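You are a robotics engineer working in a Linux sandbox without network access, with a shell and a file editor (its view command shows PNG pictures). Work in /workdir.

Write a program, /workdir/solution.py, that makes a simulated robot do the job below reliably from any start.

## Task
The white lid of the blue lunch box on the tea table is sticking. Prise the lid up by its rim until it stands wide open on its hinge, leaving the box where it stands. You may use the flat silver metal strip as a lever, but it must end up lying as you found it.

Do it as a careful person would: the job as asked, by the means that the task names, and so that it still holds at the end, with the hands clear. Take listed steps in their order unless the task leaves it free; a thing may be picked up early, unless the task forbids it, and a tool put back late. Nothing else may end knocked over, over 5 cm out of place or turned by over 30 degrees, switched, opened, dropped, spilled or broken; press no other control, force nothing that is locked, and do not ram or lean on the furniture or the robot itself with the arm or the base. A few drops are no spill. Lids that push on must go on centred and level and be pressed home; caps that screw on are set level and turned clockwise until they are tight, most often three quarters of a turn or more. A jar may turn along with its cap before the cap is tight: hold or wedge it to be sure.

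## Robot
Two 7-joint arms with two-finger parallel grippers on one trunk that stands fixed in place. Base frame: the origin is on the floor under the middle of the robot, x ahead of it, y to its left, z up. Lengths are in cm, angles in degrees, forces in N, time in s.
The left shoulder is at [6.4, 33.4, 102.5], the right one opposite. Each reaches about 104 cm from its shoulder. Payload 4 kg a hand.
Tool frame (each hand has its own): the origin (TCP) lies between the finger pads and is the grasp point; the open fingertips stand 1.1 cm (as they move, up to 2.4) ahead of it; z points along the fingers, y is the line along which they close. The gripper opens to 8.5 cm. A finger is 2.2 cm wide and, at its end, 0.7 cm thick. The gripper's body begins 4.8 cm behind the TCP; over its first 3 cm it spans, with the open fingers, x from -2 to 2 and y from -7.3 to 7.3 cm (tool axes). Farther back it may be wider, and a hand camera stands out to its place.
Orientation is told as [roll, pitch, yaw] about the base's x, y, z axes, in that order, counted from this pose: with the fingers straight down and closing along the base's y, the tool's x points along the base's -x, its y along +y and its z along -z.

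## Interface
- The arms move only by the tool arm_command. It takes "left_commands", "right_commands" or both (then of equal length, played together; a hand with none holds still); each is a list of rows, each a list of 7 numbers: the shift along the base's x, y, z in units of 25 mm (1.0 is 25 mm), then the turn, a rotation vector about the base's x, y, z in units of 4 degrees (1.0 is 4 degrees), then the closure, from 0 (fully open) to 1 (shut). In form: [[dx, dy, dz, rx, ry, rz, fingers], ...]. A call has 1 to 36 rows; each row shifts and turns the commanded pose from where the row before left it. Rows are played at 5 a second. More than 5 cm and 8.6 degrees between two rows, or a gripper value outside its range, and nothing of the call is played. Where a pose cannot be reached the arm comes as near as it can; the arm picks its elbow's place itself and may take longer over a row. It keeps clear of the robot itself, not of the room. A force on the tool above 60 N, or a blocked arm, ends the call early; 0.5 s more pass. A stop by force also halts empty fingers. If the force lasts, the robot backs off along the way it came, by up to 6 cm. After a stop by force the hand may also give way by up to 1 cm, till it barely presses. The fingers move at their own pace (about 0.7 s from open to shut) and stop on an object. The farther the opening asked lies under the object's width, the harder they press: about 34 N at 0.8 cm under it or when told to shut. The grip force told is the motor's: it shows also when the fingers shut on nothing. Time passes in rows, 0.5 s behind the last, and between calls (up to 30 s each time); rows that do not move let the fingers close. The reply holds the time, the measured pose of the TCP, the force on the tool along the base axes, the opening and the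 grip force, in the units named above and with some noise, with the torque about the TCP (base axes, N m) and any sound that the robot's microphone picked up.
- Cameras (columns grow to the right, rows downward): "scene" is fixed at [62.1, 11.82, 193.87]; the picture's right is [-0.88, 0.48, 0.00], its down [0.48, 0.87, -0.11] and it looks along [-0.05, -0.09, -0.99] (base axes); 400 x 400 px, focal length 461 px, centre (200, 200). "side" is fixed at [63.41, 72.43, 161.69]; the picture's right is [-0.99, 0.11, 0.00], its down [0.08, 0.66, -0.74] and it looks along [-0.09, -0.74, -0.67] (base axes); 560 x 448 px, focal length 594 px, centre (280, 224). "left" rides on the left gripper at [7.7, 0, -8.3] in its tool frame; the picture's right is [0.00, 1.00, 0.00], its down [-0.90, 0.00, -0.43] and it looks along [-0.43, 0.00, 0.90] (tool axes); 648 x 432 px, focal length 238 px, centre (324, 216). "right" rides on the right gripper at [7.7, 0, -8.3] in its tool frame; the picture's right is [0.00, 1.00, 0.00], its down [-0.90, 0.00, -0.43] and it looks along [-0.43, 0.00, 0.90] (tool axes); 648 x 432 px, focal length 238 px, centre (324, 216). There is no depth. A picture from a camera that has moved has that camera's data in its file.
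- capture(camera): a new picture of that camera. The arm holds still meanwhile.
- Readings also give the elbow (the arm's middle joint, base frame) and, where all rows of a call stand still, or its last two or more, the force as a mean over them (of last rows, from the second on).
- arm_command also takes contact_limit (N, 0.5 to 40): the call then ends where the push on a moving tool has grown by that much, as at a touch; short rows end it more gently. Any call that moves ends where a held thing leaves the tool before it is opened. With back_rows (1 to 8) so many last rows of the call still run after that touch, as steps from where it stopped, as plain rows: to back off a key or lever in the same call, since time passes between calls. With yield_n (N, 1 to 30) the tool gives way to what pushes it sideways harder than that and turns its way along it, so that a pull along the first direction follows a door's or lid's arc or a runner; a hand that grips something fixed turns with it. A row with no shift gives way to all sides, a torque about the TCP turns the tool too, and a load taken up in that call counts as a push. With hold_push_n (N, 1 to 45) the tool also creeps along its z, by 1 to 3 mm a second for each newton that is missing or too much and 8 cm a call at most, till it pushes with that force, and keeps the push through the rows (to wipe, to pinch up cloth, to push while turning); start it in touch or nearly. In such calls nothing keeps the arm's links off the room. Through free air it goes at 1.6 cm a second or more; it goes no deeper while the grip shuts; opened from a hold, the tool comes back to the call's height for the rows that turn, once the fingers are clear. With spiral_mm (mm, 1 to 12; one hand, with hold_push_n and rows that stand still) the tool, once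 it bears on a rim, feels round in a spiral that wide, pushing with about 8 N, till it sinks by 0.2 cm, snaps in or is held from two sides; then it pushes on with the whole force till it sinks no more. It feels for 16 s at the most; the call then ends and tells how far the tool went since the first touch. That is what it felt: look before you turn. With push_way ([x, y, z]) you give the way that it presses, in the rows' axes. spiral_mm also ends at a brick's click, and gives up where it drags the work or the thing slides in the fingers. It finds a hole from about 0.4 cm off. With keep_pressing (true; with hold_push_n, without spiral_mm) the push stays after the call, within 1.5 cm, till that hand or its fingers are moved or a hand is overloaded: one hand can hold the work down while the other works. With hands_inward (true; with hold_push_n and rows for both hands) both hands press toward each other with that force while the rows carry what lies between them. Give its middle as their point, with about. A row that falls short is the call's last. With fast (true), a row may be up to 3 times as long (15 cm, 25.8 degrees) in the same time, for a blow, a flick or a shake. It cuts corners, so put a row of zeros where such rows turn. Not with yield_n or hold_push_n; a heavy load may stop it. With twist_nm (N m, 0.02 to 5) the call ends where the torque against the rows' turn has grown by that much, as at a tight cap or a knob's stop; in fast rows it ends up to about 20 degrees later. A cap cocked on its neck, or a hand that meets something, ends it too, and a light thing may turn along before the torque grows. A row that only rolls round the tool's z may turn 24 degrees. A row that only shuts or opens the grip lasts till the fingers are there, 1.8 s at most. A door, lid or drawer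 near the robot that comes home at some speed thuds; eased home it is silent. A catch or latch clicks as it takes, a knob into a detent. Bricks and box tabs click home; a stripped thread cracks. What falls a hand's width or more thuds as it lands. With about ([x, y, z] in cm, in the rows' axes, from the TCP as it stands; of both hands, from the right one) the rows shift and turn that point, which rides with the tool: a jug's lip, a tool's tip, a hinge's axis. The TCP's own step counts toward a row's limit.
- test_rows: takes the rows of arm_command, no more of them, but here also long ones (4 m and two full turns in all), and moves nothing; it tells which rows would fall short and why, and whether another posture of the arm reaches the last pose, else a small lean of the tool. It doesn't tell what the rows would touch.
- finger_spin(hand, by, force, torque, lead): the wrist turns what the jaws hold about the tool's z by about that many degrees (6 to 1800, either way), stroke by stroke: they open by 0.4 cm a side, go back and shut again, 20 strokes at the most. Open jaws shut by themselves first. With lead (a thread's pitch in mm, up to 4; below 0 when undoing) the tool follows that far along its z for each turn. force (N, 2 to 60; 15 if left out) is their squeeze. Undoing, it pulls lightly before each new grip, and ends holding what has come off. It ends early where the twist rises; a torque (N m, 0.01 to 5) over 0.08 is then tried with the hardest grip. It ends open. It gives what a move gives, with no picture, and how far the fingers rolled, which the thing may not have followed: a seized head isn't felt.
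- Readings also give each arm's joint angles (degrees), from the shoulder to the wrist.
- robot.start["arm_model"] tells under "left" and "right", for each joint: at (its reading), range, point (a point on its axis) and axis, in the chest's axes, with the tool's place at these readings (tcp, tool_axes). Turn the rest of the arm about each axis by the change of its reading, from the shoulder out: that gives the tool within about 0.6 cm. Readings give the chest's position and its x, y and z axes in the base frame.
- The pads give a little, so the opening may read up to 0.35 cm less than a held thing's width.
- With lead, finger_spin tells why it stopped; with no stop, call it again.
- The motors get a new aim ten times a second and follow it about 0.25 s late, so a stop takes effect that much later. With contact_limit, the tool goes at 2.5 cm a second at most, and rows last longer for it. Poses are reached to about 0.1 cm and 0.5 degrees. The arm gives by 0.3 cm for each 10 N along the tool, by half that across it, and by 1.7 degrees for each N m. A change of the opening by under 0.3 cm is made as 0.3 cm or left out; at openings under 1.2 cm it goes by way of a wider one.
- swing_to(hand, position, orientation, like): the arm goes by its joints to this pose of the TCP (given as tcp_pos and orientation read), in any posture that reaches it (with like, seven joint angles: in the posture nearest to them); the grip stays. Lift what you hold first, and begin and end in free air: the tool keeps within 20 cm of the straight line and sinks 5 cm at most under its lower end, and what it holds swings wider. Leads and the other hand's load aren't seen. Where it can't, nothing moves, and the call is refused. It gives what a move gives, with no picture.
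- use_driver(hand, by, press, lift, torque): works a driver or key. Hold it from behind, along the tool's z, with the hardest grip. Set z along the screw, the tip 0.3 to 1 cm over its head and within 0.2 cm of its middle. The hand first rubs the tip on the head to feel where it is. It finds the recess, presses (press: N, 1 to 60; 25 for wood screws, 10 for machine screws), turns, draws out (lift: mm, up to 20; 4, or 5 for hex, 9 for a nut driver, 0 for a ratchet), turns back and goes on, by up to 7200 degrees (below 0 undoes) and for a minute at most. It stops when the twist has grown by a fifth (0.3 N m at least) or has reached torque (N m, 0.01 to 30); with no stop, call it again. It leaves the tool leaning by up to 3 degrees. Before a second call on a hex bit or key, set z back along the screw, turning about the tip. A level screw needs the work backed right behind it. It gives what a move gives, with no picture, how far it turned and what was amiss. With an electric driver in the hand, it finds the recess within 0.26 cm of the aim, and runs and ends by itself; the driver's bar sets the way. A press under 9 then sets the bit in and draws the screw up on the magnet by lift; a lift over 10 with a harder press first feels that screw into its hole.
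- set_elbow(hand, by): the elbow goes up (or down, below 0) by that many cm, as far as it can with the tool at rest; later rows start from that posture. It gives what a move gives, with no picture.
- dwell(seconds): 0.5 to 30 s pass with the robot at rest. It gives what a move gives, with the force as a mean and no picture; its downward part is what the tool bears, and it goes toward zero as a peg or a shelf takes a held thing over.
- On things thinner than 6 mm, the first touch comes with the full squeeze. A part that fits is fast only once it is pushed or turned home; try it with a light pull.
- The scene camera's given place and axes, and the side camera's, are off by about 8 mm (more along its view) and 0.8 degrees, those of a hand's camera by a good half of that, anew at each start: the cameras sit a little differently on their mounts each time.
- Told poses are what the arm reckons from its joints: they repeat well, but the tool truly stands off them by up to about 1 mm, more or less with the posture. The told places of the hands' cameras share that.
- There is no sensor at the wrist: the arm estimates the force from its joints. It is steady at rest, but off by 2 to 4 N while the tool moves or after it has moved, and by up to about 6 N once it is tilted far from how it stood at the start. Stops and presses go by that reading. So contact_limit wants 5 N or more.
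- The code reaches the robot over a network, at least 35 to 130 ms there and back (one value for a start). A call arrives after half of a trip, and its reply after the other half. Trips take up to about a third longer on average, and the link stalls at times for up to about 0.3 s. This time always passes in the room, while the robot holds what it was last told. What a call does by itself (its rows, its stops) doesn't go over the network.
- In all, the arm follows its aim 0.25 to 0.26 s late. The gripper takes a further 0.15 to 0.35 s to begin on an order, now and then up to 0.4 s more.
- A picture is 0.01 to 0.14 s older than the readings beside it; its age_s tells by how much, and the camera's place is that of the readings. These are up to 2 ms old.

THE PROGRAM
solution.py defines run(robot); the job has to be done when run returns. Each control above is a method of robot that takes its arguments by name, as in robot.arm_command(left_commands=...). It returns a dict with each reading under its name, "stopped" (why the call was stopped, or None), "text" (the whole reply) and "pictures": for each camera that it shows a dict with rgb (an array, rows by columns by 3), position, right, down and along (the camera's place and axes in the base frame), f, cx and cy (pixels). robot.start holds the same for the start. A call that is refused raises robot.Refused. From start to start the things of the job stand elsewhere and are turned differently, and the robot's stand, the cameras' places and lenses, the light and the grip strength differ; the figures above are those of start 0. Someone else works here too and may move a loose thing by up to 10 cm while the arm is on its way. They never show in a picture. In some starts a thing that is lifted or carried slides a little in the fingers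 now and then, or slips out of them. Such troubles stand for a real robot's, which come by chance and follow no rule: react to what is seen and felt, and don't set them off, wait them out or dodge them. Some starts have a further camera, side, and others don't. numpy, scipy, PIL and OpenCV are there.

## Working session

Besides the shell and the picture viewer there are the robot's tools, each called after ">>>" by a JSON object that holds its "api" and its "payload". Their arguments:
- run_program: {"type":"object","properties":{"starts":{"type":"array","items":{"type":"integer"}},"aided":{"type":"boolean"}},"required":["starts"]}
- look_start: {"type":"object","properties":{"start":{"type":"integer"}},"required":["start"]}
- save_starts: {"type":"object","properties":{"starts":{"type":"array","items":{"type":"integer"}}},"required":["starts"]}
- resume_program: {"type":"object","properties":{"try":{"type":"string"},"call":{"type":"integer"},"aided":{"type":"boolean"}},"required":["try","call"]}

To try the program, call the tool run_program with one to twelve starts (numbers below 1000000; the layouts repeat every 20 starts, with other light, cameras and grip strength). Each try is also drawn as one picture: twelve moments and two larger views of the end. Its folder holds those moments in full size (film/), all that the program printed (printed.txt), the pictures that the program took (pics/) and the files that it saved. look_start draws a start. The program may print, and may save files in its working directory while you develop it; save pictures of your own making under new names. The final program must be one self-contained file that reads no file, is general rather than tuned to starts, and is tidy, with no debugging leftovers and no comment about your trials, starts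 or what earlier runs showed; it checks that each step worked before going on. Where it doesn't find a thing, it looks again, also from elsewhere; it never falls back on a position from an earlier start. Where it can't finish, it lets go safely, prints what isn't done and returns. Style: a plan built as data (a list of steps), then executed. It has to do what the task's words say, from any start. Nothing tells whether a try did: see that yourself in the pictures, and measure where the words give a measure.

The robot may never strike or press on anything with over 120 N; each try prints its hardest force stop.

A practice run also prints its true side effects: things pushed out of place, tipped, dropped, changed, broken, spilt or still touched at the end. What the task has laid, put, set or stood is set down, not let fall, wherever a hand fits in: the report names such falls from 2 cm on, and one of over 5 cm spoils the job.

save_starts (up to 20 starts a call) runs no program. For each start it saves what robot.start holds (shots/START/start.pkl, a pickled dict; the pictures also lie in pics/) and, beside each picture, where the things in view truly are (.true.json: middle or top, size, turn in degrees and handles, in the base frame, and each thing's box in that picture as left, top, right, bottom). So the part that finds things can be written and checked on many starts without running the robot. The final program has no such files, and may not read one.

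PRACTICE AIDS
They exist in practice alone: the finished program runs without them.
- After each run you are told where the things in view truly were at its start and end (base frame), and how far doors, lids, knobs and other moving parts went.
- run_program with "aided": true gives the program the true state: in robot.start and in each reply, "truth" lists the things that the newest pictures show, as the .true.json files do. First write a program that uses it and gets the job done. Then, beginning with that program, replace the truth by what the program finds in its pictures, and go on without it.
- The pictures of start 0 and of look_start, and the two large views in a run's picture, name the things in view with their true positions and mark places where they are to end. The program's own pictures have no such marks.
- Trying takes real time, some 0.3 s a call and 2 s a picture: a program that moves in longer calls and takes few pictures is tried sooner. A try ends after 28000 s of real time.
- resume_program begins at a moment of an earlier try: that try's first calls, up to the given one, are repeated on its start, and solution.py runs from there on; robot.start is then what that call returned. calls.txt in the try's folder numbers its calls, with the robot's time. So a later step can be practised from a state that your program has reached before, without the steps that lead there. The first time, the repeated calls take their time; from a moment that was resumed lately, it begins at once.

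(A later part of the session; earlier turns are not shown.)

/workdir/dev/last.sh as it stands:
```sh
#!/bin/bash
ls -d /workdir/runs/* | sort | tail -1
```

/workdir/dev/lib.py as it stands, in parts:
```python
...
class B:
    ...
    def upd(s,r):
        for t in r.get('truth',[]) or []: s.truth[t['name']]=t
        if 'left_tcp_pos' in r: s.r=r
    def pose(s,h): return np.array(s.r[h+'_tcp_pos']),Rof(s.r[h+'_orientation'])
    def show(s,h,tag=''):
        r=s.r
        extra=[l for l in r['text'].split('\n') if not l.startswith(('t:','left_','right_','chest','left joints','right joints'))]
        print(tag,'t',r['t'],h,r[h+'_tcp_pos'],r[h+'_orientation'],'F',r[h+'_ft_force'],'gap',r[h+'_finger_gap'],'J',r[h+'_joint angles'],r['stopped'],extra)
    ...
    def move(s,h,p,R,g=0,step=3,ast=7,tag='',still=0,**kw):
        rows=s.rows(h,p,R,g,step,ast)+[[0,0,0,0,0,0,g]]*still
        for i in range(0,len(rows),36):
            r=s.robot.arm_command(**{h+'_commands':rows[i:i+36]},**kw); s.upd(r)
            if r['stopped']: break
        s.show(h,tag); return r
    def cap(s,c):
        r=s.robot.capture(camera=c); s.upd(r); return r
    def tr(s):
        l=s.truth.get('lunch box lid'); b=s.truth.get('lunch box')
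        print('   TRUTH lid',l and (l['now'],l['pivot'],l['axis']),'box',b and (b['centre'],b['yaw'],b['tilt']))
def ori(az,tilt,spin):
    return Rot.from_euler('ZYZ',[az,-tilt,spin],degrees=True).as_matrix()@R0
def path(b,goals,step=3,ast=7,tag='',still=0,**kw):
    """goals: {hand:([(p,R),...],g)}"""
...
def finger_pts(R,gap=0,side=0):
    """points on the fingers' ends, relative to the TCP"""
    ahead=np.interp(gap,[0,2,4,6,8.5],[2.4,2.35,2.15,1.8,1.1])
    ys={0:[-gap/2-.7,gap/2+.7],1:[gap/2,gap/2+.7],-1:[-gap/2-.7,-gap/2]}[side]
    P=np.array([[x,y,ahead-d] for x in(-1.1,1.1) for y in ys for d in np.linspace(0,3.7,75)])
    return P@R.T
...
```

```bash
cd /workdir; d=$(dev/last.sh); cut -c1-200 $d/printed.txt | head -44; ls $d/pics | grep png | tr '\n' ' '
```

```text
 t 8.4 left [68.36, 18.93, 102.36] [0.0, 44.9, 119.9] F [-0.3, -2.1, 0.7] gap 0.0 J [5.9, 33.9, 19.1, 82.2, -61.6, 62.7, 97.8] None []
 t 8.4 right [50.77, -9.04, 102.0] [68.0, 0.1, -90.2] F [-1.0, -0.5, 3.9] gap 0.0 J [38.1, 23.0, -22.8, 132.2, 110.2, 64.3, -59.9] None []
 t 9.8 left [68.35, 18.98, 92.13] [0.1, 45.0, 120.0] F [-0.4, -2.2, 0.1] gap 0.0 J [4.0, 41.4, 15.9, 89.5, -70.4, 55.1, 112.7] None []
 t 18.1 left [68.59, 2.25, 92.27] [0.0, 44.6, 120.8] F [1.1, 0.0, -0.4] gap 0.0 J [20.8, 42.2, 13.0, 86.6, -72.0, 41.0, 99.0] stopped in row 32 (left hand): the force on the tool changed by as much as
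   TRUTH lid (-0.0, [75.6, -9.5, 92.8], [0.0, 1.0, 0.0]) box ([69.2, -9.5, 90.4], -90.0, 0)
 t 19.6 left [68.41, 3.69, 92.12] [0.3, 45.7, 119.7] F [0.0, -2.6, 0.6] gap 0.0 J [17.8, 42.3, 11.6, 87.6, -73.2, 42.7, 103.3] None []
 t 20.4 left [65.53, 3.74, 92.71] [-0.3, 44.9, 119.8] F [0.2, -2.4, 0.1] gap 0.0 J [18.9, 38.4, 10.9, 93.6, -74.1, 39.8, 105.0] None []
 t 21.5 left [65.68, 2.26, 92.83] [-0.3, 44.8, 119.8] F [-0.4, -0.8, 0.1] gap 0.0 J [20.4, 38.8, 10.9, 92.4, -73.5, 39.0, 102.8] None []
 t 26.1 left [66.33, 2.06, 92.85] [-0.8, 43.7, 121.8] F [-13.9, 40.3, 7.0] gap 0.0 J [22.3, 38.8, 11.8, 91.4, -71.7, 36.7, 98.2] None []
   TRUTH lid (-0.0, [76.2, -9.5, 92.8], [0.0, 1.0, 0.0]) box ([69.8, -9.5, 90.4], -90.0, 0)
[62.6 -9.5 93.2]
 t 27.7 right [56.52, -8.53, 92.27] [68.1, 0.0, -90.3] F [-3.1, 1.0, 4.0] gap 0.0 J [34.6, 42.0, -18.4, 128.9, 126.4, 70.9, -73.2] None []
 t 29.8 right [60.61, -8.5, 92.26] [67.9, 0.0, -89.8] F [-1.8, 0.7, 2.3] gap 0.0 J [30.7, 42.7, -17.0, 123.9, 130.5, 66.0, -70.0] None []
   TRUTH lid (0.0, [76.6, -9.5, 92.8], [0.0, 1.0, 0.0]) box ([70.2, -9.5, 90.4], -90.0, 0)
0 L [66.65, 2.04, 92.89] [-7.4, 37.5, 7.3] R [60.64, -8.49, 92.31] [-3.5, -0.5, -1.9] 0.0 26.9 None []
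   TRUTH lid (0.1, [76.6, -9.5, 92.8], [0.0, 1.0, 0.0]) box ([70.2, -9.5, 90.4], -90.0, 0)
1 L [66.7, 2.05, 92.96] [-7.7, 37.4, 9.0] R [60.67, -8.49, 92.48] [-0.3, 0.5, -4.1] 0.0 27.2 None []
   TRUTH lid (0.1, [76.6, -9.5, 92.8], [0.0, 1.0, 0.0]) box ([70.2, -9.5, 90.5], -90.0, 1)
2 L [66.73, 2.06, 93.01] [-6.9, 36.3, 10.8] R [60.66, -8.49, 92.62] [-0.8, 0.4, -5.8] 0.0 27.1 None []
   TRUTH lid (0.1, [76.7, -9.5, 92.8], [0.0, 1.0, 0.0]) box ([70.2, -9.5, 90.5], -90.0, 1)
3 L [66.74, 2.04, 93.08] [-6.8, 37.4, 12.0] R [60.67, -8.5, 92.77] [-0.8, 1.0, -8.1] 0.0 27.2 None []
   TRUTH lid (0.1, [76.7, -9.5, 92.8], [0.0, 1.0, 0.0]) box ([70.2, -9.5, 90.6], -90.0, 2)
4 L [67.09, 2.12, 92.85] [0.7, 0.6, 0.4] R [60.66, -8.72, 93.43] [-1.7, 1.7, 2.3] 0.0 27.4 stopped in row 4 (left hand): the arm was blocked (hand on something outside); the commanded pose is now the 
   TRUTH lid (0.0, [77.1, -9.5, 92.8], [0.0, 1.0, 0.0]) box ([70.6, -9.5, 90.5], -90.0, 1)
5 L [67.12, 2.15, 92.86] [0.5, 0.1, 2.7] R [60.63, -8.53, 93.59] [-1.3, 1.2, 1.9] 0.0 26.7 None ['stops so far: 1']
   TRUTH lid (0.0, [77.1, -9.5, 92.8], [0.0, 1.0, 0.0]) box ([70.6, -9.5, 90.5], -90.0, 1)
6 L [67.09, 2.2, 92.76] [0.3, 0.7, 1.6] R [60.64, -8.53, 93.76] [-0.8, 1.3, 2.6] 0.0 27.6 None ['stops so far: 1']
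   TRUTH lid (0.0, [77.1, -9.5, 92.8], [0.0, 1.0, 0.0]) box ([70.6, -9.5, 90.6], -90.0, 2)
7 L [67.12, 2.17, 92.63] [-0.6, 1.5, 1.6] R [60.64, -8.5, 93.98] [-0.7, 1.7, 0.8] 0.0 26.9 None ['stops so far: 1']
   TRUTH lid (0.0, [77.1, -9.5, 92.8], [0.0, 1.0, 0.0]) box ([70.6, -9.5, 90.7], -90.0, 3)
8 L [67.12, 2.19, 92.57] [0.6, 1.2, 1.6] R [60.66, -8.51, 94.18] [-1.9, 3.1, 1.8] 0.0 27.6 None ['stops so far: 1']
   TRUTH lid (0.0, [77.1, -9.5, 92.8], [0.0, 1.0, 0.0]) box ([70.6, -9.5, 90.8], -90.0, 4)
9 L [67.13, 2.17, 92.34] [0.4, 0.1, 0.6] R [60.59, -8.48, 94.45] [-2.3, 2.5, 3.8] 0.0 27.3 None ['stops so far: 1']
   TRUTH lid (-0.0, [77.3, -9.5, 92.8], [0.0, 1.0, 0.0]) box ([70.8, -9.5, 90.7], -90.0, 3)
10 L [67.08, 2.17, 92.15] [-0.9, -0.6, -0.1] R [60.6, -8.5, 94.65] [-2.8, 2.1, 3.2] 0.0 27.5 None ['stops so far: 1']
   TRUTH lid (-0.0, [77.2, -9.5, 92.8], [0.0, 1.0, 0.0]) box ([70.7, -9.5, 90.5], -90.0, 1)
11 L [67.08, 2.17, 92.07] [-0.3, 0.1, -0.8] R [60.58, -8.48, 94.81] [-3.6, 1.3, 2.1] 0.0 27.5 None ['stops so far: 1']
   TRUTH lid (-0.0, [77.2, -9.5, 92.8], [0.0, 1.0, 0.0]) box ([70.8, -9.5, 90.5], -90.0, 1)
12 L [67.12, 2.17, 92.0] [0.1, 0.0, -0.2] R [60.58, -8.5, 95.04] [-3.4, 1.5, 1.9] 0.0 27.0 None ['stops so far: 1']
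   TRUTH lid (-0.0, [77.2, -9.5, 92.8], [0.0, 1.0, 0.0]) box ([70.8, -9.5, 90.4], -90.0, 0)
13 L [67.11, 2.17, 91.98] [-0.3, -0.3, 0.9] R [60.59, -8.48, 95.24] [-3.0, 1.7, 2.4] 0.0 27.2 None ['stops so far: 1']
   TRUTH lid (-0.0, [77.2, -9.5, 92.8], [0.0, 1.0, 0.0]) box ([70.8, -9.5, 90.4], -90.0, 0)
14 L [67.11, 2.16, 91.98] [-1.2, 0.4, 2.0] R [60.65, -8.53, 95.44] [-2.3, 1.4, 2.4] 0.0 27.4 None ['stops so far: 1']
   TRUTH lid (-0.0, [77.2, -9.5, 92.8], [0.0, 1.0, 0.0]) box ([70.8, -9.5, 90.4], -90.0, 0)
000_left.png 000_right.png 000_scene.png 000_side.png 006_left.png 012_left.png 013_right.png 016_right.png 019_right.png 021_right.png 023_right.png 025_right.png 028_right.png 030_right.png 032_right.png 034_right.png 037_right.png 039_right.png 041_right.png 043_right.png 046_right.png 048_right.png 050_right.png 052_right.png 055_right.png 057_right.png 059_right.png 061_right.png 064_right.png 066_right.png 067_left.png 068_side.png 
```

```bash
cd /workdir; cat > dev/e11.py <<'EOF'
def run(robot):
    b=B(robot)
    lid=b.truth['lunch box lid']; pv=np.array(lid['pivot']); O=np.array([pv[0]-12.6,pv[1],88.])
    RL=ori(-75,50,180); RR=ori(0,74,-90)
    P=finger_pts(RL); k=P[P[:,1].argmin()]
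    PL=O+[6.2,9.5,3.6]-k
    g=1-2.2/8.5
    path(b,{'left':([([42,24,116],ori(0,15,90)),([48,24,112],ori(-20,40,179)),(PL+[0,0,10],ori(-55,45,180))],1),'right':([([42,-20,116],ori(0,15,-45)),([46,-16,112],ori(0,40,-90)),(O+[-12,-15,14],RR)],g)})
    b.move('left',PL+[0,1,0],ori(-55,45,180),1)
    b.move('left',PL+[0,-10,0],RL,1,step=1)
    r=b.move('left',PL+[0,-18,0],RL,1,step=0.6,contact_limit=15)
    b.cap('left'); b.tr()
    p,_=b.pose('left')
    b.move('left',p+[0,1.5,0],RL,1); b.move('left',p+[-3.3,1.5,0],RL,1); b.move('left',p+[-3.3,0,0],RL,1,step=.5)
    r=robot.arm_command(left_commands=[[0,0,0,0,0,0,1]]*25,hold_push_n=45,push_way=[0,-0.88,-0.47],keep_pressing=True); b.upd(r); b.show('left')
    b.cap('left'); b.cap('right'); b.tr()
    H=np.array(b.truth['lunch box lid']['handles'][0]); print(H)
    PR=np.array([H[0]+0.7,H[1],92.9])-RR[:,2]*2.4
    b.move('right',PR+[-4,0,0],RR,g); b.move('right',PR,RR,g,step=1,still=3)
    b.move('right',PR,RR,1,still=6)
    b.cap('right'); b.tr()
    for i in range(14):
        r=robot.arm_command(right_commands=[[0,0,0.3/2.5,0,0,0,1]]+[[0,0,0,0,0,0,1]]*3); b.upd(r)
        print(i,'L',r['left_tcp_pos'],r['left_ft_force'],'R',r['right_tcp_pos'],r['right_ft_force'],r['right_finger_gap'],r['stopped'],[l for l in r['text'].split('\n') if not l.startswith(('t:','left','right','chest'))])
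        b.cap('right');b.tr()
        if b.truth['lunch box lid']['now']>8 or r['stopped']: break
    b.cap('left');b.cap('side')
EOF
cat dev/lib.py dev/e11.py > solution.py
```

```text
(no output)
```

>>> {"api": "run_program", "payload": {"starts": [0], "aided": true}}

```text
start 0: the program ran to its end; ended at 40 s after 29 calls; force stops 0; side effects: lunch box was pushed out of place; lunch box is still touched; lunch box lid is still touched; picture: runs/015_start0/film.png
truly, at the start (base frame, cm): lunch box lid middle [68.8, 6.0, 93.2], turned to -0.0 degrees (shut 0.0, open 120.0); short track offcut middle [84.9, 15.3, 88.6], turned 84.0 degrees; microwave door middle [62.6, -36.4, 102.1], turned to 0.0 degrees (shut 0.0, open 100.0)
truly, at the end (base frame, cm): lunch box lid middle [68.9, -9.5, 94.2], turned to 9.0 degrees (shut 0.0, open 120.0); short track offcut middle [84.9, 15.3, 88.6], turned 84.0 degrees; lunch box middle [68.9, -9.5, 90.4], turned -90.0 degrees; microwave door middle [62.6, -36.4, 102.1], turned to 0.0 degrees (shut 0.0, open 100.0); vacuum flask middle [95.7, -9.3, 100.6], turned 0.0 degrees; microwave cord middle [96.8, -18.7, 89.3]; microwave plug middle [102.0, -11.0, 94.5], turned -90.0 degrees; mug middle [81.8, -30.0, 119.7], turned 0.0 degrees; flask cup middle [95.7, -9.3, 111.2], turned 0.0 degrees; kettle switch middle [61.1, 46.3, 91.8], turned to 0.0 degrees (shut 0.0, open 14.0)
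truly, parts that move: lunch box lid turns from 0 (shut) to 120 (open) degrees: -0 at the start, -0 to 9 on the way, 9 at the end; microwave door turns from 0 (shut) to 100 (open) degrees: 0 at the start, 0 to 0 on the way, 0 at the end; kettle switch turns from 0 (shut) to 14 (open) degrees: 0 at the start, 0 to 0 on the way, 0 at the end; kettle lid turns from 0 (shut) to 82 (open) degrees: -0 at the start, -0 to -0 on the way, -0 at the end; microwave turntable turns from 0 (shut) to 90 (open) degrees: 0 at the start, 0 to 0 on the way, 0 at the end
hanged by as much as was asked; the commanded pose now lies on the row's line, as far along as the tool got"]
   TRUTH lid (-0.0, [74.7, -9.5, 92.8], [0.05, 1.0, 0.0]) box ([68.3, -9.2, 90.4], -93.0, 0)
 t 16.5 left [69.04, 4.14, 92.35] [-0.1, 49.9, 104.7] F [0.0, -3.4, -1.0] gap 0.0 J [9.8, 48.5, 7.3, 76.7, -67.6, 57.3, 110.4] None []
 t 17.4 left [65.94, 4.26, 92.35] [0.1, 50.4, 105.3] F [-0.1, -2.9, 0.3] gap 0.0 J [9.2, 45.1, 5.5, 84.8, -70.0, 54.5, 115.2] None []
 t 18.8 left [65.88, 2.79, 92.32] [-0.3, 50.0, 104.8] F [-0.1, -1.3, -0.9] gap 0.0 J [10.8, 45.1, 5.4, 84.4, -69.8, 53.0, 114.0] None []
 t 24.4 left [66.59, 2.35, 91.43] [-1.2, 49.6, 105.5] F [-15.4, 39.3, 20.1] gap 0.0 J [11.3, 46.0, 4.8, 84.1, -70.5, 50.5, 113.9] None []
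   TRUTH lid (-0.0, [75.1, -9.5, 92.8], [0.0, 1.0, 0.0]) box ([68.7, -9.5, 90.4], -90.0, 0)
[61.5 -9.5 93.2]
 t 26.6 right [55.99, -9.61, 93.53] [73.8, 0.1, -90.2] F [-1.2, 1.8, 3.9] gap 2.19 J [35.6, 44.6, -18.0, 132.3, 129.1, 80.4, -78.3] None []
 t 29.3 right [59.9, -9.45, 93.59] [74.1, -0.1, -89.9] F [-1.6, 1.5, 3.9] gap 2.19 J [31.9, 44.9, -16.4, 127.4, 133.5, 76.0, -75.2] None []
 t 31.2 right [59.9, -9.49, 93.58] [74.8, -0.1, -89.9] F [-1.4, 1.9, 4.3] gap 0.71 J [32.1, 45.6, -16.1, 127.6, 133.9, 77.2, -75.9] None []
   TRUTH lid (0.0, [75.2, -9.5, 92.8], [0.0, 1.0, 0.0]) box ([68.8, -9.5, 90.4], -90.0, 0)
0 L [66.66, 2.35, 91.43] [-15.3, 39.5, 20.3] R [59.91, -9.49, 93.61] [-1.8, 4.0, -1.7] 0.71 None []
   TRUTH lid (0.1, [75.2, -9.5, 92.9], [0.0, 1.0, 0.0]) box ([68.8, -9.5, 90.4], -90.0, 0)
1 L [66.69, 2.35, 91.45] [-15.1, 39.7, 20.9] R [59.96, -9.5, 93.72] [0.2, 4.0, -7.0] 0.71 None []
   TRUTH lid (0.1, [75.2, -9.5, 92.8], [0.0, 1.0, 0.0]) box ([68.8, -9.5, 90.4], -90.0, 0)
2 L [66.87, 2.33, 91.29] [-10.1, 38.2, 18.6] R [60.11, -9.51, 94.97] [0.7, 0.5, 7.1] 0.56 None []
   TRUTH lid (5.8, [75.3, -9.5, 92.8], [0.0, 1.0, 0.0]) box ([68.9, -9.5, 90.4], -90.0, 0)
3 L [66.87, 2.33, 91.29] [-9.8, 38.3, 18.2] R [60.16, -9.49, 95.16] [2.4, 2.1, 4.7] 0.56 None []
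   TRUTH lid (6.6, [75.3, -9.5, 92.8], [0.0, 1.0, 0.0]) box ([68.9, -9.5, 90.4], -90.0, 0)
4 L [66.88, 2.33, 91.29] [-12.4, 39.7, 19.3] R [60.2, -9.48, 95.47] [4.1, 2.0, 5.0] 0.53 None []
   TRUTH lid (7.8, [75.3, -9.5, 92.8], [0.0, 1.0, 0.0]) box ([68.9, -9.5, 90.4], -90.0, 0)
5 L [66.88, 2.33, 91.29] [-12.6, 39.9, 19.8] R [60.23, -9.5, 95.74] [3.2, 3.0, 4.4] 0.53 None []
   TRUTH lid (9.0, [75.3, -9.5, 92.8], [0.0, 1.0, 0.0]) box ([68.9, -9.5, 90.4], -90.0, 0)
```

```bash
cd /workdir; d=$(dev/last.sh); cut -c1-200 $d/printed.txt | head -24; ls $d/pics | grep png | tr '\n' ' '
```

```text
 t 7.8 left [69.05, 18.14, 102.34] [0.6, 44.9, 125.2] F [-0.9, -1.3, -1.2] gap 0.0 J [6.7, 32.7, 16.9, 84.0, -61.1, 57.0, 93.3] None []
 t 7.8 right [50.78, -9.01, 102.06] [73.8, 0.2, -90.1] F [-0.8, -0.7, 3.7] gap 2.19 J [39.9, 28.0, -23.2, 134.9, 114.8, 74.6, -67.5] None []
 t 9.2 left [69.03, 19.18, 92.34] [-0.5, 45.2, 124.8] F [-0.1, -1.6, -0.9] gap 0.0 J [3.2, 39.8, 12.7, 92.1, -71.9, 48.7, 111.0] None []
 t 12.1 left [68.94, 8.04, 92.33] [0.2, 49.8, 105.0] F [0.3, -2.4, 0.7] gap 0.0 J [6.2, 48.2, 7.9, 77.5, -66.7, 60.2, 112.5] None []
 t 15.6 left [69.21, 2.72, 92.35] [0.0, 49.9, 105.3] F [-1.3, -1.7, 0.0] gap 0.0 J [11.3, 48.7, 7.5, 76.4, -68.2, 56.0, 109.2] stopped in row 13 (left hand): the force on the tool changed by as much a
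   TRUTH lid (-0.0, [74.7, -9.5, 92.8], [0.05, 1.0, 0.0]) box ([68.3, -9.2, 90.4], -93.0, 0)
 t 16.5 left [69.04, 4.14, 92.35] [-0.1, 49.9, 104.7] F [0.0, -3.4, -1.0] gap 0.0 J [9.8, 48.5, 7.3, 76.7, -67.6, 57.3, 110.4] None []
 t 17.4 left [65.94, 4.26, 92.35] [0.1, 50.4, 105.3] F [-0.1, -2.9, 0.3] gap 0.0 J [9.2, 45.1, 5.5, 84.8, -70.0, 54.5, 115.2] None []
 t 18.8 left [65.88, 2.79, 92.32] [-0.3, 50.0, 104.8] F [-0.1, -1.3, -0.9] gap 0.0 J [10.8, 45.1, 5.4, 84.4, -69.8, 53.0, 114.0] None []
 t 24.4 left [66.59, 2.35, 91.43] [-1.2, 49.6, 105.5] F [-15.4, 39.3, 20.1] gap 0.0 J [11.3, 46.0, 4.8, 84.1, -70.5, 50.5, 113.9] None []
   TRUTH lid (-0.0, [75.1, -9.5, 92.8], [0.0, 1.0, 0.0]) box ([68.7, -9.5, 90.4], -90.0, 0)
[61.5 -9.5 93.2]
 t 26.6 right [55.99, -9.61, 93.53] [73.8, 0.1, -90.2] F [-1.2, 1.8, 3.9] gap 2.19 J [35.6, 44.6, -18.0, 132.3, 129.1, 80.4, -78.3] None []
 t 29.3 right [59.9, -9.45, 93.59] [74.1, -0.1, -89.9] F [-1.6, 1.5, 3.9] gap 2.19 J [31.9, 44.9, -16.4, 127.4, 133.5, 76.0, -75.2] None []
 t 31.2 right [59.9, -9.49, 93.58] [74.8, -0.1, -89.9] F [-1.4, 1.9, 4.3] gap 0.71 J [32.1, 45.6, -16.1, 127.6, 133.9, 77.2, -75.9] None []
   TRUTH lid (0.0, [75.2, -9.5, 92.8], [0.0, 1.0, 0.0]) box ([68.8, -9.5, 90.4], -90.0, 0)
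0 L [66.66, 2.35, 91.43] [-15.3, 39.5, 20.3] R [59.91, -9.49, 93.61] [-1.8, 4.0, -1.7] 0.71 None []
   TRUTH lid (0.1, [75.2, -9.5, 92.9], [0.0, 1.0, 0.0]) box ([68.8, -9.5, 90.4], -90.0, 0)
1 L [66.69, 2.35, 91.45] [-15.1, 39.7, 20.9] R [59.96, -9.5, 93.72] [0.2, 4.0, -7.0] 0.71 None []
   TRUTH lid (0.1, [75.2, -9.5, 92.8], [0.0, 1.0, 0.0]) box ([68.8, -9.5, 90.4], -90.0, 0)
2 L [66.87, 2.33, 91.29] [-10.1, 38.2, 18.6] R [60.11, -9.51, 94.97] [0.7, 0.5, 7.1] 0.56 None []
   TRUTH lid (5.8, [75.3, -9.5, 92.8], [0.0, 1.0, 0.0]) box ([68.9, -9.5, 90.4], -90.0, 0)
3 L [66.87, 2.33, 91.29] [-9.8, 38.3, 18.2] R [60.16, -9.49, 95.16] [2.4, 2.1, 4.7] 0.56 None []
   TRUTH lid (6.6, [75.3, -9.5, 92.8], [0.0, 1.0, 0.0]) box ([68.9, -9.5, 90.4], -90.0, 0)
000_left.png 000_right.png 000_scene.png 000_side.png 007_left.png 013_left.png 014_right.png 019_right.png 021_right.png 023_right.png 025_right.png 028_right.png 030_right.png 032_right.png 033_left.png 034_side.png 
```

```bash
cd /workdir; cat > dev/e12.py <<'EOF'
def run(robot):
    b=B(robot)
    lid=b.truth['lunch box lid']; pv=np.array(lid['pivot']); O=np.array([pv[0]-12.6,pv[1],88.])
    b.show=lambda *a: None
    RL=ori(-75,50,180); RR=ori(0,74,-90)
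    P=finger_pts(RL); k=P[P[:,1].argmin()]
    PL=O+[6.2,9.5,3.6]-k
    path(b,{'left':([([42,24,116],ori(0,15,90)),([48,24,112],ori(-20,40,179)),(PL+[0,0,10],ori(-55,45,180))],1),'right':([([42,-20,116],ori(0,15,-45)),([46,-16,112],ori(0,40,-90)),(O+[-12,-15,14],RR)],1)})
    b.move('left',PL+[0,1,0],ori(-55,45,180),1)
    b.move('left',PL+[0,-10,0],RL,1,step=1)
    r=b.move('left',PL+[0,-18,0],RL,1,step=0.6,contact_limit=15)
    p,_=b.pose('left')
    b.move('left',p+[0,1.5,0],RL,1); b.move('left',p+[-3.3,1.5,0],RL,1); b.move('left',p+[-3.3,0,0],RL,1,step=.5)
    r=robot.arm_command(left_commands=[[0,0,0,0,0,0,1]]*25,hold_push_n=45,push_way=[0,-0.88,-0.47],keep_pressing=True); b.upd(r)
    b.cap('left'); b.cap('right')
    H=np.array(b.truth['lunch box lid']['handles'][0])
    PR=np.array([H[0]+0.5,H[1]+1,91.6])-RR[:,2]*2.4
    b.move('right',PR+[-4,0,0],RR,1); b.move('right',PR,RR,1,step=1,still=3)
    F0=np.array(b.r['right_ft_force']); out=[]; mx=0
    for i in range(40):
        r=robot.arm_command(right_commands=[[0,0,0.1/2.5,0,0,0,1]]+[[0,0,0,0,0,0,1]]*2); b.upd(r)
        T=F0[2]-r['right_ft_force'][2]; out.append(round(T,1)); mx=max(mx,T)
        ex=[l for l in r['text'].split('\n') if not l.startswith(('t:','left','right','chest'))]
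        if ex: print(ex)
        if (mx>6 and T<mx/2) or r['stopped']: break
    print('grip',r['right_grip_force'],'T',out)
    b.cap('right');b.tr()
    p,_=b.pose('right')
    b.move('right',p+[0.3,0,1.5],RR,1,step=1); b.cap('right');b.tr()
    b.move('right',p+[-4,0,1.5],RR,1,step=1,still=3); b.cap('right');b.tr()
EOF
cat dev/lib.py dev/e12.py > solution.py
```

```text
(no output)
```

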